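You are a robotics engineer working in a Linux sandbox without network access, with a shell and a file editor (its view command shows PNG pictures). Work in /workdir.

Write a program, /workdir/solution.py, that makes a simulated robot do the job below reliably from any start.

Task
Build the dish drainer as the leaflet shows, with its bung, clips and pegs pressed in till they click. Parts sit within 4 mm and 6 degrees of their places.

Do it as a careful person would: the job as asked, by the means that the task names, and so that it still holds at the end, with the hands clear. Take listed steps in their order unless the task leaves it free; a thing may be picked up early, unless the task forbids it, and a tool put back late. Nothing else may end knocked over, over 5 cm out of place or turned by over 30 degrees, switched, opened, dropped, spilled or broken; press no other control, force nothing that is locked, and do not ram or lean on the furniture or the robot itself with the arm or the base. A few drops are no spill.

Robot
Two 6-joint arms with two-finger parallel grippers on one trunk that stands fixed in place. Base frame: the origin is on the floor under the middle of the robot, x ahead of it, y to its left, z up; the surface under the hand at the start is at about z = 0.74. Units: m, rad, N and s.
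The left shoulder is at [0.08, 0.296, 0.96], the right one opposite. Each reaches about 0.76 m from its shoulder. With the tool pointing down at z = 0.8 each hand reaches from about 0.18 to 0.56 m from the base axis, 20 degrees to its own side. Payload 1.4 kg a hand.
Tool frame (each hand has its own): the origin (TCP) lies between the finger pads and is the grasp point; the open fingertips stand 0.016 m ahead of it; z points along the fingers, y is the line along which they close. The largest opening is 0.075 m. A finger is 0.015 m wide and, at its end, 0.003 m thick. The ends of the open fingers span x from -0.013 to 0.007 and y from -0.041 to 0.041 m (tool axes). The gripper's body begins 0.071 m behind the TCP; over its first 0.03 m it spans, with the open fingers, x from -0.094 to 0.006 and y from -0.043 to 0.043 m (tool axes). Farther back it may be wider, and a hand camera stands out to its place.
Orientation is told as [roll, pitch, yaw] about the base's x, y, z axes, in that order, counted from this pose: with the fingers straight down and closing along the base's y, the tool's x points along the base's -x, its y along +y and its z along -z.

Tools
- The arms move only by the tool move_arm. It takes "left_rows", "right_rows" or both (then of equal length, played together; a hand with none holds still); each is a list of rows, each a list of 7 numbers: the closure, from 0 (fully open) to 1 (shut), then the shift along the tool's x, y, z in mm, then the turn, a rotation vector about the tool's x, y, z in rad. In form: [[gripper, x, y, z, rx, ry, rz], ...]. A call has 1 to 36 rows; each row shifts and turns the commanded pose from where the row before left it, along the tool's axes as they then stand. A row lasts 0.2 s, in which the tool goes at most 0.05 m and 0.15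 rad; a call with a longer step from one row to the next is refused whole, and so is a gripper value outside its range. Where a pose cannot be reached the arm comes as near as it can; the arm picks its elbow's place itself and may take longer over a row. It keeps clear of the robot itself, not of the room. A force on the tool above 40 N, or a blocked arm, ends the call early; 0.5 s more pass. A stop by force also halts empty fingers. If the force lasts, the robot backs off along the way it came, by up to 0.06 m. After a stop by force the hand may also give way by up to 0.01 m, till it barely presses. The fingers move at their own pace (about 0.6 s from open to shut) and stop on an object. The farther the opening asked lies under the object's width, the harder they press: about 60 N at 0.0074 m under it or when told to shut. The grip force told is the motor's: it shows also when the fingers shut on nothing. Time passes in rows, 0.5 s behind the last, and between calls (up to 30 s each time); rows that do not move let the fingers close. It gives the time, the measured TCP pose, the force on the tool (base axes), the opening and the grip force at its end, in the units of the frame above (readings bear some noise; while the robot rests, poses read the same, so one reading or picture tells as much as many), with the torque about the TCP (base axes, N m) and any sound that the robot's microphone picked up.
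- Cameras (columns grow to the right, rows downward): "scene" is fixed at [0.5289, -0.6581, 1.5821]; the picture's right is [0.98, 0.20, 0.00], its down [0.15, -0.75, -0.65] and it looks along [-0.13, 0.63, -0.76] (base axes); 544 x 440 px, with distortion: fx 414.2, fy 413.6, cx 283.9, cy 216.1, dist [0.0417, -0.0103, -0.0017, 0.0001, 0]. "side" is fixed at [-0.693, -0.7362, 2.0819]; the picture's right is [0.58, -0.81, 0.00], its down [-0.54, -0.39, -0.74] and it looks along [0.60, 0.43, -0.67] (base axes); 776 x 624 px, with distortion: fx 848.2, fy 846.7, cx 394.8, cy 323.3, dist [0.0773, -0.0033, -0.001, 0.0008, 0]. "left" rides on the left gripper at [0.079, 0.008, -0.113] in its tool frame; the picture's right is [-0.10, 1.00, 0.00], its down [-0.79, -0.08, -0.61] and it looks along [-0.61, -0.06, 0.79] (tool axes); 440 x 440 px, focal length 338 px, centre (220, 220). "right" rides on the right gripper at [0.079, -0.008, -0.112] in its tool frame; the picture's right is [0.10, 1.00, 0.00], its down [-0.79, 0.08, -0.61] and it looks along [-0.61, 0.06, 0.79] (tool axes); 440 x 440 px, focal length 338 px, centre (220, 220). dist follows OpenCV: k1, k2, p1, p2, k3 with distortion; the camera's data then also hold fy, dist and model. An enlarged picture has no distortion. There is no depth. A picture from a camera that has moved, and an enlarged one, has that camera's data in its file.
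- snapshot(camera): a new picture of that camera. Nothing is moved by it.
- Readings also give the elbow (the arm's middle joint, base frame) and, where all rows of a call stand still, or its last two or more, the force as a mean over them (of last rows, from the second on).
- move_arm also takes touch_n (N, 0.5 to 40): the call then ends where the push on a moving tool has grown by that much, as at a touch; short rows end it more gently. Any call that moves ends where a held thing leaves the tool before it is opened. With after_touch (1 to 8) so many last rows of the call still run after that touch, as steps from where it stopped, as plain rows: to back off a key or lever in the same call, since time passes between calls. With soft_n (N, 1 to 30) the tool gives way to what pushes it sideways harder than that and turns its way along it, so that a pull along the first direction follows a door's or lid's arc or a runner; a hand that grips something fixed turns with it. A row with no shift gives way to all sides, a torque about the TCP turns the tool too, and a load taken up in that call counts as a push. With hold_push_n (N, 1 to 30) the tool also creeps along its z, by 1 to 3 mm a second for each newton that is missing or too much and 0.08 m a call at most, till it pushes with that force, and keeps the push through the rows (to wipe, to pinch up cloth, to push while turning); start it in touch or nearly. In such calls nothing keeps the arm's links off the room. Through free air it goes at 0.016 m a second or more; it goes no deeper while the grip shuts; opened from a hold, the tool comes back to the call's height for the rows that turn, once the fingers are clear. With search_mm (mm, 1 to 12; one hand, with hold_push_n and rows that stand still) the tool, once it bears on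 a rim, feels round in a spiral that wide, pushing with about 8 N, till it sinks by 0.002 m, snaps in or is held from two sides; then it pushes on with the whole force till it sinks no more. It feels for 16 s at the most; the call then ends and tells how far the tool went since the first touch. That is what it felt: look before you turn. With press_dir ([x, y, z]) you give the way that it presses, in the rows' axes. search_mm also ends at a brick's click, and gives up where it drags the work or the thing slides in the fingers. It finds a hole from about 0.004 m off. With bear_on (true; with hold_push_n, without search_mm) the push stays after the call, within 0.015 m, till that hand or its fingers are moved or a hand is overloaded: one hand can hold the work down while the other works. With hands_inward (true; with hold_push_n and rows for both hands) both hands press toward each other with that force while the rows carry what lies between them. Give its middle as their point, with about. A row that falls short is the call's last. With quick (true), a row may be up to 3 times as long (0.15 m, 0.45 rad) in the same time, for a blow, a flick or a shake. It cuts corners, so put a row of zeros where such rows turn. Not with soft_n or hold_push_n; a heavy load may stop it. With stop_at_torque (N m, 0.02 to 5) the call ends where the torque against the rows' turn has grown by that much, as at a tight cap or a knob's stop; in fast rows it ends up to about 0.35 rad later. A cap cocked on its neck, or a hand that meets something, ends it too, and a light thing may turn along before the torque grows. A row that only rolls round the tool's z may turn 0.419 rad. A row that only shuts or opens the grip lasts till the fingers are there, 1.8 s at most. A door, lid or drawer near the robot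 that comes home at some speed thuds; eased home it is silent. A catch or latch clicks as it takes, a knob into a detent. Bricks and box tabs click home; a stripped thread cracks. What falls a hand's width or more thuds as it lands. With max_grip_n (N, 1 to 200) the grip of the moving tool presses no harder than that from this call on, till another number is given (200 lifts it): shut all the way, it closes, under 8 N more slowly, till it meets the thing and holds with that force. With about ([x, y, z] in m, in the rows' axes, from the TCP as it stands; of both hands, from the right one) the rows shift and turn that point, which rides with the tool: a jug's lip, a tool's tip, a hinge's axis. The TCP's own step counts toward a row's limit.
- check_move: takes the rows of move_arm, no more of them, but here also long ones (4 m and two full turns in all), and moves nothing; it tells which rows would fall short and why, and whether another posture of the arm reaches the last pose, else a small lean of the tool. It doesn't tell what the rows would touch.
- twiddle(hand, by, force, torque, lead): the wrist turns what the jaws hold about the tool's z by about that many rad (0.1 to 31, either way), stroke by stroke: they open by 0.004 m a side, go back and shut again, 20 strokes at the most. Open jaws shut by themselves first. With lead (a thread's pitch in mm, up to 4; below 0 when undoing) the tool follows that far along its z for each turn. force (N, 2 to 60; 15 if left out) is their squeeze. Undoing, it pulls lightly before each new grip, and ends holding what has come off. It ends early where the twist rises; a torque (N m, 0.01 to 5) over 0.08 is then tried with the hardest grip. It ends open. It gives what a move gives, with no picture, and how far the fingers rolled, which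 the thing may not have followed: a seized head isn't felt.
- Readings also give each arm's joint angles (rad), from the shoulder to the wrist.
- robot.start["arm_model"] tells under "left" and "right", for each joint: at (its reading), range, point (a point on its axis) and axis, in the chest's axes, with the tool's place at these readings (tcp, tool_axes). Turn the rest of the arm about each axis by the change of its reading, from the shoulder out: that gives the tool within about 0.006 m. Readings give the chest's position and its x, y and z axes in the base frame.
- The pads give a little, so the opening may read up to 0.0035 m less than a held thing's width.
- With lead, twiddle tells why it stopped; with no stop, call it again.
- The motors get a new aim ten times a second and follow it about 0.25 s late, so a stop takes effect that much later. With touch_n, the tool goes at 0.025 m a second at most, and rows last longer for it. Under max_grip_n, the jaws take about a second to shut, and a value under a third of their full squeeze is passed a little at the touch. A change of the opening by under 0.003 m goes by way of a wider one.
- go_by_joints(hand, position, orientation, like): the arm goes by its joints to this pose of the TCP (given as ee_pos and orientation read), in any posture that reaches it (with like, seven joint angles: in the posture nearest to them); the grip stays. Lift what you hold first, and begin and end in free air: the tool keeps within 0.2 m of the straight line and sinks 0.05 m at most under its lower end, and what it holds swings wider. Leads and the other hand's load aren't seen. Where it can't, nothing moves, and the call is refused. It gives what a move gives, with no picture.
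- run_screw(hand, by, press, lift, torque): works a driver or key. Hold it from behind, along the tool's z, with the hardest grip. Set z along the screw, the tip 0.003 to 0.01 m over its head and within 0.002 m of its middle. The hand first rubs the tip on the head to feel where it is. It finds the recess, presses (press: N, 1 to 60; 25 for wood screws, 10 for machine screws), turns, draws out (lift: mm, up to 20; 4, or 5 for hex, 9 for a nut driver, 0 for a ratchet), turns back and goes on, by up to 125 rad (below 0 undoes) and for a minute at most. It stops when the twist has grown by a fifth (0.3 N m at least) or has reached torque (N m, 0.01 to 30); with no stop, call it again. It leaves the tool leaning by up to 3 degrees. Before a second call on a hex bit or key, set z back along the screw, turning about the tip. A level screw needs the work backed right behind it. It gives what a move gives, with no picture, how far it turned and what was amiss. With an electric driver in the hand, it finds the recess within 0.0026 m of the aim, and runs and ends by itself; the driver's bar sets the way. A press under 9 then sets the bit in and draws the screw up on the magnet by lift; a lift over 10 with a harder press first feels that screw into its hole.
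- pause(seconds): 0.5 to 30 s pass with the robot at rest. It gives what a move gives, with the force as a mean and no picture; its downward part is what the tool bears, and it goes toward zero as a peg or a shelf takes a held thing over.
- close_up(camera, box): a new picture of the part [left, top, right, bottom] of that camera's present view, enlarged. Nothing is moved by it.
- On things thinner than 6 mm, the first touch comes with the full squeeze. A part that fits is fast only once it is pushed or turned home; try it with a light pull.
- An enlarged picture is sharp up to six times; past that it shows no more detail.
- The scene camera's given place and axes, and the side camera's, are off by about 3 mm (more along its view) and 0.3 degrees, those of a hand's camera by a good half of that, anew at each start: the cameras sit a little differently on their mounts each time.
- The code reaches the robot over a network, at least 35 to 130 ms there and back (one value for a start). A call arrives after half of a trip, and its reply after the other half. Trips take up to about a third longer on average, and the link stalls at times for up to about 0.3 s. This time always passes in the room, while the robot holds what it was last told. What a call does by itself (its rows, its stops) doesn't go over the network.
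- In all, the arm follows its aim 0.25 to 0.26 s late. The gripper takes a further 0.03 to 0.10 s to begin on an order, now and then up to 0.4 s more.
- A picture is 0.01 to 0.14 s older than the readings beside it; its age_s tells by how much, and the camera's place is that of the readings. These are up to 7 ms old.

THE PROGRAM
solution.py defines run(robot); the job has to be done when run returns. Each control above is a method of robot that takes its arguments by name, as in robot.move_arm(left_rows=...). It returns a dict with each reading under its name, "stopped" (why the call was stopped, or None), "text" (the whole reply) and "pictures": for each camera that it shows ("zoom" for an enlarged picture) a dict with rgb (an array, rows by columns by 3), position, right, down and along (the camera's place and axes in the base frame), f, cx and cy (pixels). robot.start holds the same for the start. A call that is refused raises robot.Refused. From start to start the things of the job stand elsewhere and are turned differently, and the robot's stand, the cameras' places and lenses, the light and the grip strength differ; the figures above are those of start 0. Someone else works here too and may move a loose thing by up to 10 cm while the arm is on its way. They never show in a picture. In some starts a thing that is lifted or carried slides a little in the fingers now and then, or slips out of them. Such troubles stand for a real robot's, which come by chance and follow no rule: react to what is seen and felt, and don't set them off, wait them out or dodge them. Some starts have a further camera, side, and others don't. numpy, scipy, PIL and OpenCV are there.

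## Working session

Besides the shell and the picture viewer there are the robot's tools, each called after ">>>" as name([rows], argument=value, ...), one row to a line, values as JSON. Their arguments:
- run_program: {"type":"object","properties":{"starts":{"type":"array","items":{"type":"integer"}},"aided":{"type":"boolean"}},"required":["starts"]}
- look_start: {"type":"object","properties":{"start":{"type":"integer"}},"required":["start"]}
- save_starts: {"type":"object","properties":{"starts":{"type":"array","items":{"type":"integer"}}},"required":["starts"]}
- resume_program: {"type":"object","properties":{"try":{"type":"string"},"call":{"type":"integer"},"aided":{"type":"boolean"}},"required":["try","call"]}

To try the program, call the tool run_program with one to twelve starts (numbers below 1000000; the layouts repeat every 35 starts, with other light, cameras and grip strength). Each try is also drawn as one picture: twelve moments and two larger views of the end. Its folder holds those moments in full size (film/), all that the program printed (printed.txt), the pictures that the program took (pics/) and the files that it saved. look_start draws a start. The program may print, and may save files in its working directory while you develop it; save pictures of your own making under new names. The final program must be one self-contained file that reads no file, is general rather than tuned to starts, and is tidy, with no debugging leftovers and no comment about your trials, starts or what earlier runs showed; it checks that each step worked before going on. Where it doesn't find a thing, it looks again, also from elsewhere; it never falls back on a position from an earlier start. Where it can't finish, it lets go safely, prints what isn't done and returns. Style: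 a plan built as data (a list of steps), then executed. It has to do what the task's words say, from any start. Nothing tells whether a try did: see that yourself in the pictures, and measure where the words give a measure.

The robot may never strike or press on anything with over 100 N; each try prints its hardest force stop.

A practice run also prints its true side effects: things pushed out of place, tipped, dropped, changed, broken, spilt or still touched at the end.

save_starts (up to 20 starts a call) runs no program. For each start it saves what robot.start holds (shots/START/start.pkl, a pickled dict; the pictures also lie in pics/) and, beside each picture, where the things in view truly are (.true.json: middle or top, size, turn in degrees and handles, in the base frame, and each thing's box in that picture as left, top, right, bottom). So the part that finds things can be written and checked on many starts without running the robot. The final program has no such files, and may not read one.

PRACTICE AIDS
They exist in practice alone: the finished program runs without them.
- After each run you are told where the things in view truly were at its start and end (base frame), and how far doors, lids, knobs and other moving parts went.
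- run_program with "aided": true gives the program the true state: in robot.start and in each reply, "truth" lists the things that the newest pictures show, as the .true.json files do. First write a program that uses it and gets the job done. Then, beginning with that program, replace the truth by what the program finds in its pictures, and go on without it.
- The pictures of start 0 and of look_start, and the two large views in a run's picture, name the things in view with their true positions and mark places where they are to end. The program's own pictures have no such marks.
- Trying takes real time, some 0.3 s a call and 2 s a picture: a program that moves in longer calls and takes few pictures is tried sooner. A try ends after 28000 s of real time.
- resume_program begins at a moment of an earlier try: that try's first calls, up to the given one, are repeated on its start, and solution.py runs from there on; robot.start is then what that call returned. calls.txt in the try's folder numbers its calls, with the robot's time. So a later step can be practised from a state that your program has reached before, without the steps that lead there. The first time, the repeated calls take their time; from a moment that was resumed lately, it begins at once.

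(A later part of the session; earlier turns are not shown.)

```bash
cd /workdir; cat src/c_parts.py src/c_qkinds.py src/h_space.py
```

```text
# ---------------------------------------------------------------- the kit, in mm
# Each part has its origin at the middle of its foot and lies as in the finished drainer:
# x from the low end of the sides to the high end, y from the pegs to the pot.

FLOOR = 5
SLOT_Y, SLOT_TOP = 105, 26
SOCKET_Y, SOCKET_XS, SOCKET_TOP = -147.1, (75, 25, -25, -75), 17.7
DRAIN_X, DRAIN_TOP = -45, 10.8
POCKET_Y, POCKET_TOP = 145.1, 19.2
LOW_NOTCHES, LOW_BED, LOW_TOP = (1, -25, -51, -77), 36.6, 49.4
HIGH_NOTCHES, HIGH_BED, HIGH_TOP = (78.2, 54.2, 30.2), 107, 120
CLIP_LEG, PEG_SHANK = 9.5, 11
BOARD, CRADLE_ROD_Z = 8, 21
HOLDER_SLOTS, HOLDER_PEGS, HOLDER_PEG_Y, HOLDER_DIVIDER = (65, 0), (82.5, 27.5, -27.5, -82.5), -70, (-160, -60)


def comb(ends, notches, bed, top):
    """The teeth of a side, their corners chamfered."""
    marks = [ends[0], *(x for notch in sorted(notches) for x in about(notch, 11)), ends[1]]
    return [Solid([(x, y, z) for y in (-3.8, 3.8) for x, z in
                   ((a, bed), (b, bed), (a, top - 1.6), (b, top - 1.6),
                    (a + 1.6 * (a != ends[0]), top), (b - 1.6 * (b != ends[1]), top))], "brown")
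            for a, b in zip(marks[::2], marks[1::2])]


def clip(length, leg_x):
    return [box(about(0, length), (-7.3, 7.3), (CLIP_LEG, 17.2), "black")] + \
           [box(about(x, 8.7), (side * 4.4, side * 7.3), (0, CLIP_LEG), "black") for x in (-leg_x, leg_x) for side in (-1, 1)]


def handle():
    path = [(29, 17.2, 0)] + [(17 + 12 * np.cos(a), 31.4 + 12 * np.sin(a), a) for a in np.linspace(0, np.pi / 2, 4)]
    path += [(-x, z, np.pi - a) for x, z, a in path[::-1]]
    angles = np.arange(12)[:, None] * np.pi / 6
    rings = [(x, 0, z) + 4.9 * (np.cos(angles) * (np.cos(a), 0, np.sin(a)) + np.sin(angles) * Y) for x, z, a in path]
    return [Solid(np.vstack(pair), "black") for pair in zip(rings, rings[1:])]


TRAY = Shape([box((-105, 105), (-176.1, 176.1), (2.6, FLOOR), "plastic"),
              *walls((0, 0), (204, 346.2), 3, (FLOOR, 13.5), "plastic"),
              *(w for y in (SLOT_Y, -SLOT_Y) for w in walls((0, y), (181.2, 9.1), 4.6, (FLOOR, SLOT_TOP), "plastic")),
              *(s for x in SOCKET_XS for s in socket(x, SOCKET_Y, (FLOOR, SOCKET_TOP), 19.5, 8.6, "plastic")),
              *socket(DRAIN_X, 0, (FLOOR, DRAIN_TOP), 29.7, 16.3, "plastic"),
              *walls((0, POCKET_Y), (97.5, 47.6), 2.8, (FLOOR, POCKET_TOP), "plastic")], 4)
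HOLDER = Shape([box((-199, 102), (-100, 90), (0, BOARD), "wood"),
                *(w for y in HOLDER_SLOTS for w in walls((0, y), (182, 9.5), 4.7, (BOARD, 22.6), "wood")),
                *(turned([(BOARD, 21.6), (21, 21.6)], "wood", (x, HOLDER_PEG_Y, 0)) for x in HOLDER_PEGS),
                *walls(HOLDER_DIVIDER, (4.5, 41), 3.5, (BOARD, 23), "wood")], 5)
CRADLE = Shape([box((-147.3, 147.3), (-80, 80), (0, BOARD), "wood"),
                *(box((-145, 145), about(y, 10), (BOARD, 16.5), "wood") for y in (-70, 70)),
                *(box(np.clip(about(x, 26), -145, 145), about(y, 10), (16.5, 23.5), "wood")
                  for x in range(-140, 141, 40) for y in (-70, 70))], 5)
SIDE = Shape([box((-90, 90), (-3.8, 3.8), (0, LOW_BED), "brown"), box((18.2, 90), (-3.8, 3.8), (LOW_BED, HIGH_BED), "brown"),
              *comb((-90, 18.2), LOW_NOTCHES, LOW_BED, LOW_TOP), *comb((18.2, 90), HIGH_NOTCHES, HIGH_BED, HIGH_TOP)])
ROD = Shape([turned([(-110.5, 10), (110.5, 10)], "steel", axis=Y),
             *(turned([(end * 110.5, 13), (end * 115.5, 13)], "black", axis=Y) for end in (-1, 1))])
LONG_CLIP = Shape(clip(104, 26))
HANDLE_CLIP = Shape(clip(72, 12) + handle())
BUNG = Shape([turned([(0, 16), (6.2, 16)], "blue"), turned([(6.2, 26), (9, 26)], "blue"),
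              turned([(9, 12), (23, 12), (24, 10)], "blue")])
PEG = Shape([turned([(0, 7.6), (PEG_SHANK, 7.6)], "brown"), turned([(PEG_SHANK, 15.9), (14.5, 15.9)], "brown"),
             turned([(14.5, 11.6), (98.4, 11.6), (103, 7)], "brown")])
POT = Shape([box((-48, 48), (-23, 23), (0, 3), "plastic"), *walls((0, 0), (90.2, 40.2), 2.9, (3, 84.5), "plastic"),
             *(box((a * 2.2, a * 5.9), (b * 16.3, b * 20.1), (3, 80.7), "plastic") for a in (-1, 1) for b in (-1, 1))])
DIVIDER = Shape([box((-1.5, 1.5), (-19.5, 19.5), (0, 100), "black")])


# ---------------------------------------------------------------- the gripper, in tool axes

def finger(side):
    """A finger, its pad lying in the plane y = 0."""
    tip, knee, root, top = ([(x, side * y, z) for x in xs for y in ys] for z, xs, ys in (
        (16, (-6.5, 6.2), (0, 2.7)), (-7.5, (-27, 6.2), (0.4, 6.3)),
        (-50.5, (-68, 6.6), (4.4, 23.6)), (-58, (-74, 6.6), (4.4, 24))))
    return Shape([Solid(tip + knee, "robot"), Solid(knee + root, "robot"), Solid(root + top, "robot"),
                  box((-97, -60), (side * 4, side * 24), (-67, -50), "robot"),
                  box((-94, 6.6), (-side * 38, side * 24), (-68, -58), "robot")])


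FINGERS = {side: finger(side) for side in (-1, 1)}
PALM = Shape([box((-94, 6), (-43, 43), (-85, -68), "robot"), box((-95, -75), (-15, 15), (-107, -84), "robot"),
              turned([(-85, 58), (-200, 58)], "robot", (-44, 0, 0), sides=12)], 8)
HAND_CAMERA = Shape([box((72, 101), (-21, 21), (-136, -107), "robot"), box((-20, 80), (-12, 12), (-135, -112), "robot")], 8)


# ---------------------------------------------------------------- the surroundings

TABLE_Z = 0.74
TABLE = Shape([box((-1500, 1500), (-1500, 1500), (-40, 0), "table")])
LEAFLET = Shape([Solid([(x + t, y, z) for x, z in ((0, 0), (153, 260)) for y in (-207, 207) for t in (0, 3)], "plastic"),
                 box((3, 190), (-205, 205), (0, 1), "plastic")], 8)
BEAM = Shape([box((-65, 164.5), (-433, 433), (797, 859), "black")], 7)
POSTS = Shape([turned([(859, 70), (1600, 70)], "robot", (-45, 0, 0), sides=8),
               *(turned([(859, 116), (965, 116)], "robot", (60, y, 0), sides=12) for y in (-300, 300))], 15)
WALL = Shape([box((0, 900), (45, 50), (700, 1400), "robot"), box((-100, 650), (-50, 50), (1140, 1260), "robot")], 20)

# ---------------------------------------------------------------- kinds of things and ways to hold them

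PAD = at_mm(0, 0, 9)


@dataclass
class Grip:
    place: np.ndarray  # the tool's pose in the part's axes
    width: float
    cost: float
    skew: float = 0.0  # the angle between the pads and the faces that they close on


def grips(spots, closing, width, tilts, skews=(0,), both_ways=False):
    """Grips from above with the pads at (x, y, z, cost) spots, leaning about the line along which they close."""
    return [Grip(at_mm(x, y, z) @ pose(turn=np.c_[np.cross(way, -Z), way, -Z] @ rot(X * skew * DEG) @ rot(-Y * tilt * DEG))
                 @ inverse(PAD), width * MM, cost + (skew / 20) ** 2, skew * DEG)
            for x, y, z, cost in spots for tilt in tilts for skew in skews for way in (closing, -closing)[:1 + both_ways]]


def turns(axis, step):
    return pose(turn=rot(np.arange(0, 360, step)[:, None] * DEG * axis))


@dataclass(eq=False)
class Kind:
    name: str
    shape: Shape
    colour: str
    count: int = 1
    twins: np.ndarray = field(default_factory=lambda: turns(Z, 360))  # the turns that leave it looking the same
    grips: list = field(default_factory=list)
    axis: np.ndarray = None  # if it is round
    sunk: float = 0.0  # how deep it sits in its seat
    slant: tuple = (0, 0)  # tilts (degrees) that dip its foot into the seat along x and y; below 0 if it hooks over it
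    rough: list = field(default_factory=list)  # grips that only do for fetching it from an awkward place

    @property
    def standing(self):
        """The height of its origin when it stands on the table."""
        return max(0.0, -self.shape.low[2])

    @property
    def good_fit(self):
        """The share of its outline that has to show in a picture; steel mirrors what lies round it."""
        return 0.3 if self.colour == "steel" else 0.42

    @property
    def straddles(self):
        return self.name.endswith("clip")

    def slants(self):
        """The ways in which it can be drawn into its seat, each with the shift and tilt to start from."""
        along, across = self.slant
        ways = [unit(np.array([x, y, 0])) for x in ((-1, 1) if along else (0,)) for y in (-1, 1)]
        return [(way, np.r_[-1.7 * MM * way, np.sign(way[[1, 0]]) * [-across * DEG, along * DEG], 0]) for way in ways]

    @property
    def stands(self):
        return self.name not in ("divider", "peg")

    @property
    def foot(self):
        """Two points far apart that tell whether it is in its seat."""
        half = self.shape.high * (X, Y)[self.shape.high[:2].argmax()]
        return np.array([half, -half])


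TILTS = (-25, -12, 0, 10, 20, 30, 40, 50, 60)
SKEWS = (-36, -27, -18, -9, 0, 9, 18, 27, 36)
KINDS = {kind.name: kind for kind in (
    Kind("beam", BEAM, "black"),
    Kind("tray", TRAY, "plastic"),
    Kind("leaflet", LEAFLET, "plastic"),
    Kind("holder", HOLDER, "wood"),
    Kind("cradle", CRADLE, "wood", 1, turns(Z, 180)),
    Kind("side", SIDE, "brown", 2, sunk=21 * MM, slant=(1.2, 8),
         grips=grips([(30, 0, 94, 0), (42, 0, 100, 0.2), (30, 0, 75, 0.2), (0, 0, 33, 0.6), (-35, 0, 33, 3), (72, 0, 97, 2.5)],
                     Y, 8, TILTS, both_ways=True)),
    Kind("peg", PEG, "brown", 4, turns(Z, 15), axis=Z, sunk=11 * MM, slant=(8, 8),
         grips=grips([(0, 0, 80, 0), (0, 0, 60, 0.1)], Y, 12, TILTS)),
    Kind("divider", DIVIDER, "black", 1, turns(Z, 180), sunk=81 * MM, slant=(10, 5),
         grips=grips([(0, y, z, abs(y) / 60 + (z < 90) / 3) for y in (0, -13, 13) for z in (94, 68, 48, 32)],
                     X, 3, (-60, -50, -38, *TILTS, 70)) + grips([(0, 0, 94.5, 1.5)], Y, 39, TILTS)),
    Kind("pot", POT, "plastic", 1, turns(Z, 180), sunk=14 * MM, slant=(2, 4),
         grips=grips([(0, 0, 70, 0), (25, 0, 70, 0.5), (-25, 0, 70, 0.5)], Y, 46, TILTS)
         + grips([(x, 21.5, 73, 1) for x in (-26, 26)], Y, 2.9, TILTS[:-3], both_ways=True)
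         + grips([(46.5, 0, 73, 1.2)], X, 2.9, TILTS[:-3], both_ways=True),
         rough=grips([(x, 0, 76, 0) for x in (-36, 0, 36)], Y, 46, TILTS[2::2], SKEWS[2:-2:2])
         + grips([(x, 21.5, 77, 1) for x in (-30, 30)], Y, 2.9, TILTS[::2], SKEWS, True)
         + grips([(46.5, 0, 77, 1)], X, 2.9, TILTS[::2], SKEWS, True)),
    Kind("bung", BUNG, "blue", 1, turns(Z, 15), axis=Z, sunk=6 * MM, slant=(6, 6),
         grips=grips([(0, 0, 19, 0)], Y, 12, TILTS[1:4]) + grips([(0, 0, 21.5, 0.2)], Y, 12, TILTS),
         rough=grips([(0, 0, 21.5, 0)], Y, 12, TILTS, SKEWS)),
    Kind("handle clip", HANDLE_CLIP, "black", 2, turns(Z, 180), sunk=9 * MM, slant=(0, -12),
         grips=grips([(0, 0, 18, 0), (0, 0, 20, 0.3), (12, 0, 19, 0.5), (-12, 0, 19, 0.5)], Y, 14.6, TILTS),
         rough=grips([(0, 0, 43.4, 0), (-22, 0, 42, 0.4), (22, 0, 42, 0.4), (-29, 0, 32, 0.7), (29, 0, 32, 0.7)], Y, 9.8, TILTS[::2], SKEWS)),
    Kind("long clip", LONG_CLIP, "black", 2, turns(Z, 180), sunk=9 * MM, slant=(0, -12),
         grips=grips([(0, 0, 17, 0), (0, 0, 19, 0.3), (20, 0, 18, 0.6), (-20, 0, 18, 0.6)], Y, 14.6, TILTS),
         rough=grips([(x, 0, 14, abs(x) / 80) for x in (-42, 0, 42)], Y, 14.6, TILTS[::2], SKEWS)),
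    Kind("rod", ROD, "steel", 7, (turns(Z, 180)[:, None] @ turns(Y, 6)).reshape(-1, 4, 4), axis=Y, sunk=13 * MM, slant=(0, -2.5),
         grips=grips([(0, y, 1.5, (y / 40) ** 2) for y in (0, -20, 20, -40, 40)], X, 10, (-30, -15, 0, 15, 30, 45)),
         rough=grips([(0, y, z, (y / 70) ** 2 + (z - 1.5) ** 2 / 3) for y in (-99, -80, -55, 0, 55, 80, 99) for z in (1.5, 3, 4.3, 5.3)],
                     X, 10, (-30, -15, 0, 14, 26, 36, 45))),
)}

# ---------------------------------------------------------------- keeping clear

class Space:
    """What one arm has to keep clear of."""

    SPARE = np.array([0, 0, 4, 4, 0, 5, 5]) * MM  # beyond the fingers' clearance, for each piece of Arm.body
    TRANSIT = 22 * MM
    ALOFT = 0.115

    def __init__(self, cell, arm, ignoring=(), also=()):
        self.arm, self.floor = arm, cell.table.place[2, 3]
        self.mishaps = [tool for unlucky, tool in cell.mishaps if unlucky is arm]
        other = cell.other(arm)
        scene = [(t.shape, t.place) for t in cell.things if t not in ignoring and t is not arm.held] + [*cell.room, *also]
        scene += other.body(other.hand.q, other.gap) if other not in ignoring else []
        points = np.vstack([apply(place, shape.skin) for shape, place in scene])
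        self.points = np.asfortranarray(points[np.argsort(points[:, 1])])

    def gaps(self, shape, places, within, tips=0.0):
        """How near a shape comes to anything, at each of its poses."""
        corners = apply(places, shape.corners)
        lows, highs = corners.min(1), corners.max(1)
        out = np.minimum(within, (lows[:, 2] - self.floor + tips) * (1 + 2 * (tips > 0)))
        low, high = lows.min(0) - within, highs.max(0) + within
        strip = self.points[slice(*np.searchsorted(self.points[:, 1], [low[1], high[1]]))]
        near = np.asfortranarray(strip[boxed(strip, low, high)])
        for i, place in enumerate(places if len(near) else ()):
            mine = near[boxed(near, lows[i] - within, highs[i] + within)]
            if len(mine):
                out[i] = min(out[i], shape.distance((mine - place[:3, 3]) @ place[:3, :3], within).min())
        return out

    def clearance(self, postures, gap, within, load=None, least=-1.0, tips=0.0):
        """The same for the whole arm and a load (shape, pose in the tool's axes); gives up once under `least`."""
        body = self.arm.body(postures, gap)
        pieces = [(shape, places, spare) for (shape, places), spare in zip(body, self.SPARE)]
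        del pieces[4]
        if load:
            pieces.insert(0, (load[0], body[2][1] @ load[1], 0))
        out = np.full(len(postures), within)
        for shape, places, spare in pieces:
            out = np.minimum(out, self.gaps(shape, places, within + spare, tips * (shape in FINGERS.values())) - spare)
            if (out < least).any():
                return out
        return np.minimum(out, self.arm.leeway(postures, gap, within))

    def upward(self, q, gap, load):
        """Postures from this one straight up, till the hand and its load are above whatever may lie about."""
        tool = self.arm.hand.pose_at(q)
        lowest = min(tool[2, 3] - 0.016, *(apply(tool @ load[1], load[0].corners)[:, 2] if load else [9]))
        postures = self.arm.straight(tool, shifted(tool, Z * max(0, self.floor + self.ALOFT - lowest)))[::3]
        if len(postures) < 2:
            return [q]
        postures = postures + q - postures[0]
        clear = self.clearance(postures, gap, self.TRANSIT, load)
        return list(postures[np.minimum.accumulate(clear >= clear[0] - MM)])

    def route(self, goal, gap, load=None):
        """Postures that lead the arm from where it is to a goal: up, across and down."""
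        up, down = self.upward(self.arm.goal, gap, load), self.upward(goal, gap, load)[::-1]
        return up[1:] + self.across(up[-1], down[0], gap, load) + down[1:]

    def across(self, start, goal, gap, load):
        """Postures from one to another, rising as far as needed."""
        kinematics = self.arm.kinematics
        ends = self.clearance(np.array([start, goal]), gap, self.TRANSIT, load)

        def raised(q, share):
            return q + share * np.array([0, 0.1 - q[1], 1.7 - q[2], 1.25 - q[3], np.pi / 2 - q[4], 0])

        def worst(way):
            legs = []
            for a, b in zip(way, way[1:]):
                tools = kinematics.forward(np.array([a, b]))
                count = (distance(*tools) + 0.12 * angle(*tools) + 0.1 * abs(b - a).max()) / (15 * MM)
                legs.append(np.linspace(a, b, int(count) + 2)[1:])
            postures = np.vstack(legs)
            tools = kinematics.forward(postures)
            need = np.full(len(tools), self.TRANSIT - MM)
            for end, clear in zip(kinematics.forward(np.array([start, goal])), ends):
                need = np.minimum(need, clear - 2 * MM + 0.15 * distance(tools, end))
            return (self.clearance(postures, gap, self.TRANSIT, load, need - 12 * MM) - need).min()

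        shares = sorted(itertools.product((0, 0.2, 0.45, 0.7, 1), repeat=2), key=lambda s: sum(s) + max(s))
        tried = []
        for a, b in shares:
            way = [start, raised(start, a), raised(goal, b), goal]
            tried.append((worst(way), way[1:]))
            if tried[-1][0] >= 0:
                break
        margin, way = max(tried, key=lambda t: t[0])
        if margin < -10 * MM:
            raise Trouble("no free way for the %s arm" % self.arm.name)
        return way
```

```bash
cd /workdir; cat src/f_arm.py src/i_survey.py
```

```text
# ---------------------------------------------------------------- cameras and arms

class Trouble(Exception):
    """A step has not gone as planned."""


class Link:
    """Calls the robot, and keeps track of what its microphone tells about the last catch."""

    def __init__(self, robot):
        self.robot, self.start, self.clicked = robot, robot.start, False

    def __call__(self, control, **arguments):
        try:
            reply = getattr(self.robot, control)(**arguments)
        except self.robot.Refused as refusal:
            raise Trouble("%s was refused: %s" % (control, refusal)) from None
        for sound in re.findall("snap|click|pop", reply["text"].partition("heard:")[2]):
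            self.clicked = sound != "pop"
        return reply


class Camera(Frame):
    FINEST = 3.5 / MM  # pixels to the metre; the shapes are not known any finer

    def __init__(self, robot, name, belief, hand=None, tool=np.eye(4)):
        self.robot, self.name, self.lens = robot, name, View.of(robot.start["pictures"][name])
        doubt = spread(np.array([2, 2, 3]), 0.2) if hand else spread(np.array([3, 3, 5]), 0.3)
        super().__init__(belief, hand, inverse(tool) @ self.lens.place, doubt)

    def shoot(self, points):
        """A picture enlarged to hold these points, or None if they are out of sight."""
        lens, own = self.lens, apply(inverse(self.place), points)
        own = own[own[:, 2] > 0.02]
        if not len(own):
            return None
        spots = lens.project(own)
        low, high = np.maximum(spots.min(0) - 6, 0), np.minimum(spots.max(0) + 6, lens.size)
        if (high - low).min() < 8:
            return None
        share = min(1, max(*((high - low) / lens.size), 1 / 6, lens.f / np.median(own[:, 2]) / self.FINEST))
        if share > 0.9:
            picture = self.robot("snapshot", camera=self.name)["pictures"][self.name]
        else:
            corner = np.clip((low + high - share * lens.size) / 2, 0, (1 - share) * lens.size)
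            part = np.r_[corner, corner + share * lens.size].astype(int).tolist()
            picture = self.robot("close_up", camera=self.name, box=part)["pictures"]["zoom"]
        view = View.of(picture)
        view.place = self.place
        return view


class Arm:
    """Moves one arm. Postures are motor angles; the aim runs ahead of them by the joints' friction."""

    OPEN = 0.075
    TRAIL = np.array([0.25, 0.45, 0.3, 0.3, 0.17, 0.27]) * DEG
    RUN_UP = 1.0 * DEG
    GIVE = 1 / np.array([80, 80, 80, 10, 10, 10])  # rad per N m

    def __init__(self, robot, name, belief):
        self.robot, self.name, self.side = robot, name, 1 if name == "left" else -1
        self.kinematics = kinematics = Kinematics(robot.start["arm_model"][name], pose(robot.start["chest position"]))
        self.reply, self.closure, self.held, self.grip, self.adrift = robot.start, 0.0, None, None, False
        self.aim, self.dropped = self.reading, False
        self.goal = kinematics.solve(self.aim)
        self.way, self.trail, self.bias = np.zeros(6), self.TRAIL.copy(), np.zeros(6)
        self.hand = Hand(belief, kinematics, self.goal)
        self.camera = Camera(robot, name, belief, self.hand, self.aim)
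        shoulder, elbow, knuckle, wrist = kinematics.skeleton(kinematics.links(kinematics.zero)) / MM
        bump = elbow + 50 * unit(np.cross(knuckle - elbow, kinematics.axes[2]))
        motor = wrist + 75 * kinematics.axes[4] * np.sign(kinematics.axes[4] @ (wrist - shoulder))
        self.limbs = [(link, Shape([bar(*ends, "robot") for ends in bars], 15)) for link, bars in (
            (1, [(shoulder, elbow, 45)]), (2, [(elbow, knuckle, 42), (bump, knuckle, 45)]),
            (3, [(knuckle, wrist, 45), (wrist, motor, 38)]))]

    @property
    def reading(self):
        turn = Rotation.from_euler("xyz", self.reply[self.name + "_orientation"]).as_matrix()
        return pose(self.reply[self.name + "_ee_pos"], turn @ FINGERS_DOWN)

    @property
    def gap(self):
        return self.reply[self.name + "_finger_gap"]

    @property
    def empty(self):
        """Whether the fingers have shut on less than the part that they are believed to hold."""
        return self.gap < min(self.grip.width - 4.5 * MM, 3 * MM) or self.dropped

    @property
    def force(self):
        return np.array(self.reply.get(self.name + "_mean force", self.reply[self.name + "_force"]))

    @staticmethod
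    def gripper(tool, gap):
        return [(FINGERS[side], tool @ pose(Y * side * gap / 2)) for side in (-1, 1)] + [(PALM, tool), (HAND_CAMERA, tool)]

    def body(self, q, gap):
        """Shapes and true poses at one posture or several: fingers, palm, camera, upper arm, forearm, wrist."""
        links = [self.hand.stand @ link for link in self.kinematics.links(self.hand.true_joints(q))]
        return self.gripper(links[-1] @ self.kinematics.tool, gap) + [(shape, links[i]) for i, shape in self.limbs]

    def leeway(self, postures, gap, within):
        """How near the gripper comes to the robot's own body as the robot reckons it, from the motors' angles."""
        links = self.kinematics.links(postures)
        tools = links[-1] @ self.kinematics.tool
        if tools[:, 0, 3].min() > 0.36:
            return np.full(len(postures), within)
        points = np.vstack([apply(place, shape.skin[::int(0.02 / shape.grain)]) for shape, place in self.gripper(np.eye(4), gap)])
        pairs = (BEAM, tools, 0), (POSTS, tools, 0), (self.limbs[0][1], inverse(links[1]) @ tools, 5 * MM)
        return np.min([shape.distance(apply(places, points).reshape(-1, 3), within + spare).reshape(len(tools), -1).min(1) - spare
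                       for shape, places, spare in pairs], 0)

    def play(self, aims, kept, **options):
        """Send the arm through these aims. Gives False if it was stopped on the way."""
        for first in range(0, len(aims), 36):
            part = [self.aim, *aims[first:first + 36]]
            rows = [[self.closure, *(d[:3] / MM), *d[3:]] for d in map(difference, part, part[1:])]
            self.reply = self.robot("move_arm", **{self.name + "_rows": np.round(rows, 7).tolist()}, **options)
            self.hand.moved(self.kinematics.solve(self.reading), kept)
            self.aim = part[-1]
            self.dropped |= "left the" in str(self.reply["stopped"])
            if self.reply["stopped"] or "short" in self.reply["text"]:
                fine = np.array([blend(a, b, s) for a, b in zip(part, part[1:]) for s in np.linspace(0, 1, 20)])
                self.aim = fine[(distance(fine, self.reading) + 0.02 * angle(fine, self.reading)).argmin()]
                self.goal, self.adrift = self.hand.q, True
                return False
        return True

    def anchor(self):
        """After a stop the robot's aim is known only roughly: set it anew, where the hand is."""
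        if self.adrift:
            position, orientation, joints = (self.reply[self.name + key] for key in ("_ee_pos", "_orientation", "_joint angles"))
            self.aim = self.reading
            self.reply = self.robot("go_by_joints", hand=self.name, position=position, orientation=orientation, like=joints)
            self.hand.moved(self.kinematics.solve(self.reading), 0.8)
            self.goal, self.way, self.adrift = self.hand.q, np.zeros(6), False

    def follow(self, postures, pace=0.035, kept=0.4, learn=0.2, **options):
        """Go through these postures, `pace` metres a row at most, gently at both ends."""
        corners = [self.goal, *postures]
        fine = np.vstack([np.linspace(a, b, int(abs(b - a).max() / (0.1 * DEG)) + 2) for a, b in zip(corners, corners[1:])])
        ways = [self.way]
        for step in np.diff(fine, axis=0):
            ways.append(np.clip(ways[-1] + step / (0.15 * DEG), -1, 1))
        aims = self.kinematics.forward(fine + np.array(ways) * self.trail + self.bias)
        aims[0] = self.aim
        effort = np.r_[0, np.cumsum(np.maximum(distance(aims[1:], aims[:-1]), angle(aims[1:], aims[:-1]) * 0.3))]
        ends = np.cumsum([int(abs(b - a).max() / (0.1 * DEG)) + 2 for a, b in zip(corners, corners[1:])]) - 1
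        bends = [effort[i] for i, a, b, c in zip(ends, corners, corners[1:], corners[2:]) if unit(b - a) @ unit(c - b) < 0.8]
        marks = []
        for begin, end in zip([0, *bends], [*bends, effort[-1]]):
            mark = begin
            while mark < end or not marks:
                mark = min(end, mark + min(pace, 6 * MM + mark - begin, 1.5 * MM + (end - mark) / 2))
                marks.append(mark)
        self.way, self.goal = ways[-1], fine[-1]
        arrived = self.play(aims[np.r_[np.searchsorted(effort, marks[:-1]), -1].astype(int)], kept, **options)
        if arrived and learn:
            short = np.clip(self.goal - self.hand.q, -DEG, DEG)
            self.trail = np.clip(self.trail + 0.12 * short * self.way, 0, DEG)
            self.bias += learn * short
        return arrived

    def straight(self, start, end):
        """The postures along a straight way between two true poses, as far as the arm reaches."""
        count = int(max(distance(start, end) / (6 * MM), angle(start, end) / (2 * DEG))) + 2
        postures, room = self.hand.joints_for(np.array([blend(start, end, s) for s in np.linspace(0, 1, count)]))
        return postures[np.minimum.accumulate(room) > 0.015]

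    def shift(self, step, **options):
        """Go straight on by a step in the base's axes, as far as the arm reaches."""
        start = self.hand.pose_at(self.goal)
        postures = self.straight(start, shifted(start, step))
        return len(postures) < 2 or self.follow(postures[1:] + self.goal - postures[0], **options)

    def glide(self, place, **options):
        postures = self.straight(self.hand.pose_at(self.goal), place)
        return len(postures) < 2 or self.follow(postures[1:], **options)

    def settle(self, place, along):
        """Come to a true pose with every joint already moving as it will for going on `along` a direction."""
        postures = self.straight(place, shifted(place, -along * 7 * MM))
        if not len(postures):
            raise Trouble("out of reach")
        way = np.where(postures[0] - postures[-1] < -0.02 * DEG, -1, 1)
        run_up = postures[0] - way * np.maximum(abs(postures[0] - postures[-1]), self.RUN_UP * np.array([0.6, 1, 1, 1, 0.6, 1]))
        return self.follow([run_up, postures[0]], kept=0.8, learn=0.35)

    def push(self, force, place=None, rows=3):
        """Aim beyond the goal, or a new one, by as much as makes the soft joints press with a force (base axes)."""
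        if place is not None:
            goal = self.hand.joints_for(place)[0]
            self.way, self.goal = np.clip(self.way + (goal - self.goal) / (0.15 * DEG), -1, 1), goal
        torque = self.kinematics.jacobian(self.goal)[:3].T @ (force @ self.hand.pose_at(self.goal)[:3, :3])
        ends = np.array([self.kinematics.solve(self.aim), self.goal + self.way * self.trail + self.bias + torque * self.GIVE])
        tools = self.kinematics.forward(ends)
        rows = max(rows, int(max(distance(*tools) / 0.02, angle(*tools) / 0.08)) + 1)
        return self.play(self.kinematics.forward(np.linspace(*ends, rows + 1)[1:]), 0.9)

    def set_gap(self, gap, **options):
        self.closure = float(np.clip(1 - gap / self.OPEN, 0, 1))
        self.play([self.aim] * 3, 0.98, **options)

# ---------------------------------------------------------------- getting to know the workplace

def travel(cell, arm, goal):
    load = arm.held and (arm.held.shape, arm.held.local)
    if not arm.follow(Space(cell, arm).route(goal, arm.gap, load)):
        raise Trouble("the %s arm was stopped on its way" % arm.name)


def park(cell, arm, work=()):
    """Fold an arm back, away from some points, to where it hides least of the table from the scene camera."""
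    lens = cell.cameras[0].lens
    spots = np.array([(x, y, TABLE_Z) for x in np.arange(0.2, 0.65, 0.04) for y in np.arange(-0.4, 0.55, 0.04)])
    pixels, back = lens.project(apply(inverse(lens.place), spots)), inverse(lens.place)
    postures = np.array([[arm.side * swivel * DEG, -0.55, 1.95, 1.35, np.pi / 2, 0] for swivel in (5, 30, 55, 80)])
    free = Space(cell, arm).clearance(postures, arm.OPEN, 0.04)
    costs = [(lens.cast([(shape, back @ place) for shape, place in arm.body(q, arm.OPEN)], pixels)[0] >= 0).sum()
             + 4 * abs(q[0]) + 1e5 * (0.04 - clear) - 5 * np.allclose(q, arm.goal)
             + sum(500 * max(0, 0.36 - np.linalg.norm((arm.hand.pose_at(q)[:3, 3] - point)[:2])) for point in work)
             for q, clear in zip(postures, free)]
    goal = postures[np.argmin(costs)]
    if abs(goal - arm.goal).max() > 0.01:
        travel(cell, arm, goal)


def viewpoint(cell, arm, target, unlike=(), lowest=0.9):
    """A posture from which the hand's camera sees a point past the fingers, as unlike some others as may be."""
    count, mount = 600, arm.camera.local
    turn = Rotation.from_euler("zyx", cell.random.uniform(-1, 1, (count, 3)) * [2, 0.7, 0.7]).as_matrix() @ FINGERS_DOWN
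    sight = mount[:3, 3] + (mount[:3, :3] @ unit(Z - 0.3 * Y)) * cell.random.uniform(0.24, 0.36, (count, 1))
    places = pose(target - (turn @ sight[..., None])[..., 0], turn)
    postures, room = arm.hand.joints_for(places)
    postures = postures[(room > 0.12) & (places[:, 2, 3] > lowest) & (places[:, 0, 3] > 0.28 - 0.1 * (target[0] < 0.35))]
    novelty = np.minimum.reduce([np.linalg.norm(postures - q, axis=1) for q in unlike] + [np.full(len(postures), 1.3)])
    space = Space(cell, arm)
    for q in postures[np.argsort(0.25 * np.linalg.norm(postures - arm.goal, axis=1) - novelty)][:60]:
        if space.clearance(q[None], arm.gap, 0.05)[0] > 0.045:
            return q
    return None


def calibrate(cell, arm):
    """Look at the tray and its neighbours from several postures, to learn where the hand truly is."""
    used, successes = [], 0
    near = min((cell.holder, cell.cradle), key=lambda thing: np.linalg.norm(thing.middle - arm.kinematics.base))
    while successes < 5:
        if len(used) > 10:
            raise Trouble("the %s hand's camera does not make out the tray" % arm.name)
        thing = near if successes == 3 and len(used) < 6 and near.known else cell.tray
        q = viewpoint(cell, arm, thing.middle + Y * arm.side * 0.05 * (thing is cell.tray), used, 0.93 if successes < 2 else 0.87)
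        used.append(arm.goal if q is None else q)
        if q is not None:
            travel(cell, arm, q)
            successes += len(cell.look(arm.camera, [thing], tries=8))
            if successes in (1, 4):
                cell.measure_fingers(arm)
                arm.set_gap(0.03)


def stocked(cell):
    """Where the holder and the cradle keep their parts: kind, fixture and pose on it."""
    return [*(("side", cell.holder, at_mm(0, y, BOARD)) for y in HOLDER_SLOTS),
            *(("peg", cell.holder, at_mm(x, HOLDER_PEG_Y, BOARD + 3)) for x in HOLDER_PEGS),
            ("divider", cell.holder, at_mm(*HOLDER_DIVIDER, BOARD)),
            *(("rod", cell.cradle, at_mm(x, 0, CRADLE_ROD_Z)) for x in range(-120, 121, 40))]


def check_stock(cell, camera):
    """See which of the fixtures' places hold their part."""
    for fixture in (cell.holder, cell.cradle):
        view = camera.shoot(np.vstack([fixture.corners + Z * rise for rise in (0, 0.08)])) if fixture.known else None
        if not view or not cell.measure(camera, view, fixture):
            continue
        for name, owner, local in stocked(cell):
            kind = KINDS[name]
            taken = any(t.known and distance(t.place, fixture.place @ local) < 0.025 for t in cell.stock[name])
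            if owner is fixture and cell.missing(kind) and not taken:
                thing = cell.missing(kind)[0]
                thing.reset(fixture, local, spread(np.array([0.8, 6 if name == "rod" else 0.8, 0.5]), np.array([1, 1, 0.5])))
                thing.known = cell.measure(camera, view, thing)


def zones(cell, middle, size):
    return np.clip(middle[:2] + np.array([[-1], [1]]) * size / 2, cell.extent[0] - 0.04, cell.extent[1] + 0.04)


def search_all(cell, names, spots, size):
    """Look for what is missing with the fixed cameras, then from close by with the hands' cameras."""
    kinds = [KINDS[name] for name in names]
    for camera in cell.cameras:
        for spot in spots:
            cell.find(camera, kinds, zones(cell, spot, size))
    for spot in spots:
        for step in ((-0.1, 0, 0), (0.1, 0, 0)):
            if not any(map(cell.missing, kinds)):
                return
            target = spot + step
            arm = min(cell.arms, key=lambda a: np.linalg.norm(target - a.kinematics.base))
            park(cell, cell.other(arm))
            q = viewpoint(cell, arm, target)
            if q is not None:
                travel(cell, arm, q)
                cell.find(arm.camera, kinds, zones(cell, target, np.minimum(size, 0.6)))


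def whole_table(cell):
    return [cell.tray.middle + (x, y, 0) for x, y in ((-0.12, 0), (0, -0.36), (-0.02, 0.36))], np.array([0.66, 0.52])


def find_fixtures(cell):
    search_all(cell, ("tray", "leaflet", "holder", "cradle"), [np.array([0.5, 0.05, TABLE_Z])], np.array([0.8, 1.4]))
    if not cell.tray.known:
        raise Trouble("the tray is nowhere to be seen")


def survey(cell):
    """Find the tray and the parts, and learn how the cameras and arms truly stand."""
    for arm in cell.arms:
        park(cell, arm)
    cell.look(cell.cameras[0], [cell.beam])
    find_fixtures(cell)
    for camera in cell.cameras:
        cell.look(camera, [cell.tray])
        check_stock(cell, camera)
    for arm in cell.arms:
        calibrate(cell, arm)
        park(cell, arm)
    search_all(cell, ("pot", "bung", "handle clip", "long clip", "rod"), *whole_table(cell))
    say('missing',[tag(t) for g in cell.stock.values() for t in g if not t.known]); checkpoint(cell,'survey')  #D


def take_stock(cell, part):
    """Find anew what has been lost from sight."""
    if not cell.tray.known:
        find_fixtures(cell)
    if cell.missing(KINDS[part]):
        for camera in cell.cameras:
            check_stock(cell, camera)
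        for thing in cell.missing(KINDS[part]):
            search_all(cell, [part], [np.r_[thing.middle[:2], TABLE_Z]] * (thing.parent is not None), np.array([0.42, 0.42]))
        search_all(cell, [part], *whole_table(cell))
    say('missing',[tag(t) for g in cell.stock.values() for t in g if not t.known])  #D
```

```bash
cd /workdir; cat src/g_cell.py src/e_belief.py
```

```text
# ---------------------------------------------------------------- the workplace as seen so far

class Thing(Frame):
    def __init__(self, belief, kind):
        super().__init__(belief)
        self.kind, self.shape, self.known, self.fitted, self.pinned = kind, kind.shape, False, False, False

    def looseness(self, shift_mm, turn_deg):
        """The covariance for a shift and a turn about its middle, or along the pads that hold it."""
        pivot, covariance = pose(self.shape.middle), spread(shift_mm, turn_deg)
        if isinstance(self.parent, Hand):
            pivot, covariance = inverse(self.local) @ PAD, covariance * ([1, 0.002] * 3 if self.pinned else [1, 0.05, 1, 1, 1, 1])
        free = np.diag(1 - np.r_[0, 0, 0, np.zeros(3) if self.kind.axis is None else self.kind.axis]) @ carry_twist(pivot)
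        return free @ covariance @ free.T

    @property
    def corners(self):
        return apply(self.place, self.shape.frame)

    @property
    def middle(self):
        return apply(self.place, self.shape.middle[None])[0]


class Cell:
    """The robot, its cameras and the things before it."""

    SURE_FIT, GOOD_ENDS = 0.6, 0.28

    def __init__(self, robot):
        self.robot = robot = Link(robot)
        self.belief, self.random = Belief(), np.random.default_rng(0)
        self.table = Frame(self.belief, None, level(0, 0, TABLE_Z), spread(np.array([0, 0, 1]), 0))
        self.arms = [Arm(robot, name, self.belief) for name in HANDS]
        self.cameras = [Camera(robot, name, self.belief) for name in ("scene", "side") if name in robot.start["pictures"]]
        self.stock = {name: [Thing(self.belief, kind) for _ in range(kind.count)] for name, kind in KINDS.items()}
        self.beam, self.tray, self.holder, self.cradle = (self.stock[name][0] for name in ("beam", "tray", "holder", "cradle"))
        self.beam.loosen(spread(0.5, 0.03))
        self.beam.known = True
        self.attempt, self.mishaps = None, []  # an arm and its tool's pose: the latest hold, and those that went wrong
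        self.extent = self.table_extent()
        self.room = [(POSTS, np.eye(4)), (WALL, level(0, self.extent[1, 1]))]

    def table_extent(self):
        """The table's corners, near right and far left. A wall with a window sill runs along its left edge."""
        middle, half, step = np.array([0.55, 0.05]), np.array([0.5, 0.8]), 5 * MM
        green = sum(Search(c.lens, colour_maps(c.lens)["table"], middle, half, TABLE_Z, step).flat > 0.6 for c in self.cameras) > 0
        ends = [np.flatnonzero(green.sum(axis) > 20) for axis in (0, 1)]
        if min(map(len, ends)) < 80:
            return np.array([middle - 0.8 * half, middle + 0.7 * half])
        return middle - half + np.array([cells[[0, -1]] for cells in ends]).T * step

    @property
    def things(self):
        return [thing for group in self.stock.values() for thing in group if thing.known]

    def sway(self, lean_deg):
        """The rack has been touched: its sides may have rocked in their slots, and its rods slid."""
        for thing in self.things:
            if thing.fitted and thing.kind.name == "side":
                thing.loosen(spread(np.array([0.1, 0.2, 0]), np.array([lean_deg, 0, 0])))
            elif thing.fitted and thing.kind.name == "rod":
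                thing.loosen(spread(np.array([0.1, lean_deg, 0]), 0))

    def over_tray(self, place):
        return self.tray.known and (abs((inverse(self.tray.place) @ place)[:2, 3]) < TRAY.high[:2]).all()

    def other(self, arm):
        return self.arms[arm is self.arms[0]]

    def robot_scene(self, camera):
        return self.room[:1] + [piece for arm in self.arms for i, piece in enumerate(arm.body(arm.hand.q, arm.gap))
                                if arm.camera is not camera or i < 3]

    def backdrop(self, camera, without):
        """All that is known but one thing, in a camera's axes."""
        scene = [(t.shape, t.place) for t in self.things if t is not without] + [(TABLE, self.table.place)]
        back = inverse(camera.place)
        return [(shape, back @ place) for shape, place in scene + self.robot_scene(camera)]

    def fit(self, camera, view, thing, covariance=None, tries=1):
        """The best fit of a thing's edges in a picture, near where it is expected."""
        relative, doubt = self.belief.doubt(thing, camera)
        covariance = doubt if covariance is None else covariance
        view.place, others = camera.place, self.backdrop(camera, thing)
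        best = Fit(view, [(thing.shape, relative)] + others, covariance)
        for _ in range(tries - 1):
            if best.score > self.SURE_FIT and best.ends > self.GOOD_ENDS:
                break
            start = nudged(relative, self.random.multivariate_normal(np.zeros(6), covariance))
            best = max(best, Fit(view, [(thing.shape, start)] + others, covariance / 2), key=lambda fit: fit.score + fit.ends / 3)
        return best

    def measure(self, camera, view, thing, tries=1):
        """Learn from a picture where a thing is. Gives whether it was seen there."""
        fit, good = self.fit(camera, view, thing, tries=tries), thing.kind.good_fit
        if fit.count and fit.score < good + 0.1 and thing.kind.grips and thing.known and not thing.fitted:
            relative, doubt = self.belief.doubt(thing, camera)
            slack = doubt + thing.looseness(4, 4)
            wide = self.fit(camera, view, thing, slack, 3)
            if wide.score > max(fit.score + 0.14, good + 0.08):
                off = np.linalg.solve(slack @ wide.information + np.eye(6), slack @ wide.information @ difference(relative, wide.place))
                thing.loosen(thing.looseness(1.5 + np.linalg.norm(off[:3]) / MM / 2, 1 + np.linalg.norm(off[3:]) / DEG / 2))
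                fit = wide
        seen = fit.score > good and fit.surprise < 5
        if seen:
            trust = np.clip((fit.score - good + 0.07) / 0.3, 0, 1) ** 2
            self.belief.learn(thing, camera, fit.place, fit.information * trust, fit.gradient * trust)
        return seen

    def look(self, camera, things, points=None, tries=1):
        """Take a picture of some points, or of the last thing, and measure each thing in it. Gives those seen."""
        points = things[-1].corners if points is None else points
        doubt = np.sqrt(np.trace(self.belief.doubt(things[-1], camera)[1][:3, :3]))
        view = camera.shoot(np.vstack([points + step * (2 * doubt + 5 * MM) for step in (X, Y, -X, -Y)]))
        return [thing for thing in things if view and self.measure(camera, view, thing, tries)]

    def refind(self, camera, thing, shift_mm, turn_deg):
        """Seek a thing that may have slid and turned by about this much."""
        slack = thing.looseness(shift_mm, turn_deg)
        view = camera.shoot(np.vstack([thing.corners + step * 2 * shift_mm * MM for step in (X, Y, Z, -X, -Y, -Z)]))
        fit = view and self.fit(camera, view, thing, self.belief.doubt(thing, camera)[1] + slack, 14)
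        if not fit or fit.score < thing.kind.good_fit + 0.08:
            return False
        thing.loosen(slack * 4)
        self.belief.learn(thing, camera, fit.place, fit.information, fit.gradient)
        return True

    def measure_fingers(self, arm):
        """Learn where the hand's camera sits from where the fingers show in its picture."""
        shape = Shape([Solid(solid.corners / MM + Y * side * arm.gap / MM / 2, "robot")
                       for side in (-1, 1) for solid in FINGERS[side].solids[:2]])
        view = arm.camera.shoot(apply(arm.hand.place, shape.frame))
        relative, covariance = self.belief.doubt(arm.hand, arm.camera)
        fit = Fit(view, [(shape, relative)] + self.backdrop(arm.camera, None), covariance)
        if fit.score > 0.55:
            self.belief.learn(arm.hand, arm.camera, fit.place, fit.information, fit.gradient)

    # ---- finding things anew

    def suits(self, camera, view, colour):
        """For each pixel, from 1 where it has a colour to -1 where not; 0 where something known explains it."""
        alike = {"steel": ("steel", "black", "plastic"), "black": ("steel", "black"), "wood": ("wood", "brown")}.get(colour, [colour])
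        back = inverse(camera.place)

        def uncovered(scene):
            scene = [(shape, back @ place) for shape, place in scene if apply(back @ place, shape.frame)[:, 2].max() > 0]
            return 1.0 - cv2.dilate(silhouette(scene, view.project, view.size), np.ones((5, 5)))

        suits = np.maximum(2 * colour_maps(view)[colour] - 1, -uncovered([(t.shape, t.place) for t in self.things if t.kind.grips]))
        explained = [(t.shape, t.place) for t in self.things if t.kind.colour in alike] + self.robot_scene(camera)
        return (suits * uncovered(explained) * (view.image.sum(2) > 0)).astype(np.float32)

    def guesses(self, camera, view, kind, zone):
        """Where in a zone of the table a picture seems to show a kind of thing, likeliest first."""
        shape, floor = kind.shape, self.table.place[2, 3]
        sizes = np.sort(shape.high - shape.low)
        step, pitch = np.clip(sizes[1] / 12, 1.5 * MM, 5 * MM), max(0.06, sizes[1] * 0.7)
        period = 360 if kind.axis is Y else 360 / len(kind.twins)
        yaws = np.arange(0, period / (1 + (kind.axis is Y)), np.clip(sizes[1] / sizes[2] * 60, 4, 8)) * DEG
        view.place, base = camera.place, floor + kind.standing
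        search = Search(view, self.suits(camera, view, kind.colour), zone.mean(0), np.ptp(zone, axis=0) / 2, base + shape.middle[2], step)
        places = [level(x, y, base, yaw) for x, y in search.spots(pitch, sizes[1] * min(sizes[2], pitch) * 0.3) for yaw in yaws]
        kept = []
        for score, place in sorted(search.best(shape, places, pitch * 0.6, 4 * step), key=lambda found: -found[0]):
            on_table = ((place[:2, 3] > self.extent[0] - 0.01) & (place[:2, 3] < self.extent[1] + 0.01)).all()
            if score > 0.3 and on_table and all(distance(place, other) > 0.03 or angle(place @ kind.twins, other).min() > 0.4 for _, other in kept):
                kept.append((score, place))
        return sorted(kept, key=lambda found: 0.2 * self.over_tray(found[1]) - found[0])

    def likeness(self, camera, view, kind, relative):
        """How well the colours inside and round a silhouette bear out a thing at this pose, up to 1."""
        scene = [(kind.shape, relative)]

        def mean(colour, mask):
            return (self.suits(camera, view, colour) * mask).sum() / max(mask.sum(), 1)

        inside = silhouette(scene, view.project, view.size)
        around = cv2.dilate(inside, np.ones((2 * int(6 * MM * view.f / relative[2, 3]) + 3,) * 2)) - inside
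        colours = {solid.material for solid in kind.shape.solids} - {"hole"}
        within = min(mean(colour, silhouette(scene, view.project, view.size, colour)) for colour in colours)
        return 0.6 * within - 0.4 * mean(kind.colour, around)

    def confirm(self, camera, thing, place):
        """Check a guess in an enlarged picture, and take it on if it holds."""
        spots = apply(place, thing.shape.skin[::5])
        uneven = thing.kind.grips and any((t.shape.distance(apply(inverse(t.place), spots), 0.02) < 4 * MM).any() for t in self.things)
        sight = camera.place[:3, 3] - place[:3, 3]
        rise, lean = sight / sight[2] * (7 * MM if uneven else 0.3 * MM), 4 if uneven else 0.2
        upright = carry_twist(pose(turn=place[:3, :3].T))

        def doubt(shift_mm, turn_deg):
            lifted = np.outer(np.r_[rise, 0, 0, 0], np.r_[rise, 0, 0, 0])
            return upright @ (spread(np.array([shift_mm, shift_mm, 0.1]), np.array([lean, lean, turn_deg])) + lifted) @ upright.T

        thing.reset(self.table, inverse(self.table.place) @ shifted(place, rise * bool(uneven)), doubt(40, 20))
        view = camera.shoot(np.vstack([thing.corners + step * 0.015 for step in (X, Y, -X, -Y)]))
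        fit = view and self.fit(camera, view, thing, doubt(7, 5) + spread(2.5, 0.3), tries=5)
        if fit and fit.score > thing.kind.good_fit and fit.ends > self.GOOD_ENDS \
                and fit.score + fit.ends + self.likeness(camera, view, thing.kind, fit.place) / 2 > 1.05:
            self.belief.learn(thing, camera, fit.place, fit.information, fit.gradient)
            thing.known = True
        return thing.known

    def missing(self, kind):
        return [thing for thing in self.stock[kind.name] if not thing.known]

    def find(self, camera, kinds, zone):
        """Look for the missing things of some kinds in one picture of a zone."""
        corners = np.array([(x, y, self.table.place[2, 3] + z) for x in zone[:, 0] for y in zone[:, 1] for z in (0, 0.08)])
        view = camera.shoot(corners) if any(map(self.missing, kinds)) else None
        for kind in kinds if view else ():
            for _, place in self.guesses(camera, view, kind, zone)[:len(self.missing(kind)) + 3] if self.missing(kind) else ():
                if self.missing(kind) and not any(t.known and distance(t.place, place) < 0.012 for t in self.stock[kind.name]):
                    self.confirm(camera, self.missing(kind)[0], place)

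# ---------------------------------------------------------------- what is believed to be where

class Belief:
    """One Kalman filter over all that is known only roughly: cameras, arms and things."""

    SIZE = 260

    def __init__(self):
        self.covariance = np.zeros((self.SIZE, self.SIZE))
        self.members, self.used = [], 0

    def enrol(self, member, size):
        self.members.append(member)
        self.used += size
        return slice(self.used - size, self.used)

    def doubt(self, frame, seen_from):
        """A frame's pose in another's axes, and its covariance."""
        relative, slope = self._relate(frame, seen_from)
        return relative, slope @ self.covariance @ slope.T

    def learn(self, frame, seen_from, measured, information, gradient=np.zeros(6)):
        """Take in a measurement of one frame's pose in another's axes."""
        relative, slope = self._relate(frame, seen_from)
        off = difference(relative, measured)
        curved = np.linalg.norm(off[3:]) * np.diag([0.2, 0.2, 0.2, 1, 1, 1]) * 0.05
        soften = np.linalg.inv(np.eye(6) + information @ curved ** 2)
        pull, information = soften @ (information @ off + gradient), soften @ information
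        shared = self.covariance @ slope.T
        gain = shared @ np.linalg.inv(np.eye(6) + information @ slope @ shared)
        self.covariance -= gain @ information @ shared.T
        self.covariance = (self.covariance + self.covariance.T) / 2
        step = gain @ pull
        for member in self.members:
            member.correct(step[member.span])

    @staticmethod
    def _relate(frame, seen_from):
        relative = inverse(seen_from.place) @ frame.place
        return relative, frame.slope() - carry_twist(inverse(relative)) @ seen_from.slope()


class Frame:
    """An uncertain pose that rides on a parent frame, or on none."""

    def __init__(self, belief, parent=None, local=np.eye(4), covariance=np.zeros((6, 6))):
        self.belief, self.span = belief, belief.enrol(self, 6)
        self.reset(parent, local, covariance)

    @property
    def place(self):
        return self.local if self.parent is None else self.parent.place @ self.local

    def slope(self):
        """How its twist depends on the filter's state."""
        out = np.zeros((6, Belief.SIZE))
        out[:, self.span] = np.eye(6)
        return out if self.parent is None else out + carry_twist(inverse(self.local)) @ self.parent.slope()

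    def correct(self, step):
        self.local = nudged(self.local, step)

    def reset(self, parent, local, covariance):
        self.parent, self.local = parent, local
        self.belief.covariance[self.span] = self.belief.covariance[:, self.span] = 0
        self.loosen(covariance)

    def loosen(self, covariance):
        self.belief.covariance[self.span, self.span] += covariance

    def rename(self, turn):
        """Give it other axes."""
        self.local, slope, covariance = self.local @ turn, carry_twist(inverse(turn)), self.belief.covariance
        covariance[self.span] = slope @ covariance[self.span]
        covariance[:, self.span] = covariance[:, self.span] @ slope.T

    def hand_to(self, parent):
        """Let it ride on another frame from now on."""
        self.local, slope = self.belief._relate(self, parent)
        self.parent, covariance = parent, self.belief.covariance
        shared = slope @ covariance
        covariance[self.span], covariance[:, self.span] = shared, shared.T
        covariance[self.span, self.span] = shared @ slope.T


class Hand:
    """Where a gripper truly is, given its motors' angles: each joint is offset, sags, and has play."""

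    WANDER = np.array([0.16, 0.14, 0.14, 0.2, 0.2, 0.25]) * DEG
    OFFSET = np.array([1, 1.5, 1.5, 3, 2, 2]) * DEG
    SAG = np.array([0, 0.03, 0.05, 0.4, 0.4, 0]) * DEG
    SLACK = np.array([0, 0, 0, 0.15, 0.15, 0]) * DEG

    def __init__(self, belief, kinematics, q):
        self.belief, self.kinematics, self.span = belief, kinematics, belief.enrol(self, 24)
        self.foot = Frame(belief, None, pose(kinematics.base), spread(8, 0.6))
        self.errors = np.r_[np.zeros(12), self.SAG, self.SLACK]
        doubts = np.r_[self.WANDER, self.OFFSET, self.SAG * 0.6 + 0.04 * DEG, self.SLACK * 0.7]
        belief.covariance[self.span, self.span] = np.diag(doubts ** 2)
        self.q = q
        self.moved(q)

    def _causes(self, q):
        torque = self.kinematics.gravity(q)
        return np.stack([np.ones_like(q), np.ones_like(q), torque, np.tanh(torque / 0.08)], -2)

    def _bend(self, causes):
        return (causes * self.errors.reshape(4, 6)).sum(-2)

    @property
    def stand(self):
        return self.foot.place @ pose(-self.kinematics.base)

    def true_joints(self, q):
        return q + self._bend(self._causes(q))

    def pose_at(self, q):
        return self.stand @ self.kinematics.forward(self.true_joints(q))

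    def joints_for(self, places):
        """The motor angles that truly give these tool poses, and the room they leave."""
        true = self.kinematics.solve(inverse(self.stand) @ places)
        q = true - self._bend(self._causes(true))
        q = true - self._bend(self._causes(q))
        return q, np.minimum(self.kinematics.room(q), self.kinematics.room(true) + 0.1)

    @property
    def place(self):
        if self._place is None:
            self._place = self.stand @ self.kinematics.forward(self.q + self._bend(self.causes))
        return self._place

    def slope(self):
        out = carry_twist(inverse(self.place) @ self.foot.place) @ self.foot.slope()
        jacobian = self.kinematics.jacobian(self.q + self._bend(self.causes))
        out[:, self.span] = np.hstack([jacobian * cause for cause in self.causes])
        return out

    def correct(self, step):
        self.errors, self._place = self.errors + step, None

    def moved(self, q, kept=1.0):
        """New motor angles; `kept` tells how much of the joints' present play outlasts the move."""
        kept *= np.exp(-abs(q - self.q).sum() / (60 * DEG))
        own, covariance = slice(self.span.start, self.span.start + 6), self.belief.covariance
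        self.errors[:6] *= kept
        covariance[own] *= kept
        covariance[:, own] *= kept
        covariance[own, own] += np.diag((1 - kept ** 2) * self.WANDER ** 2)
        self.q, self.causes, self._place = q, self._causes(q), None
```

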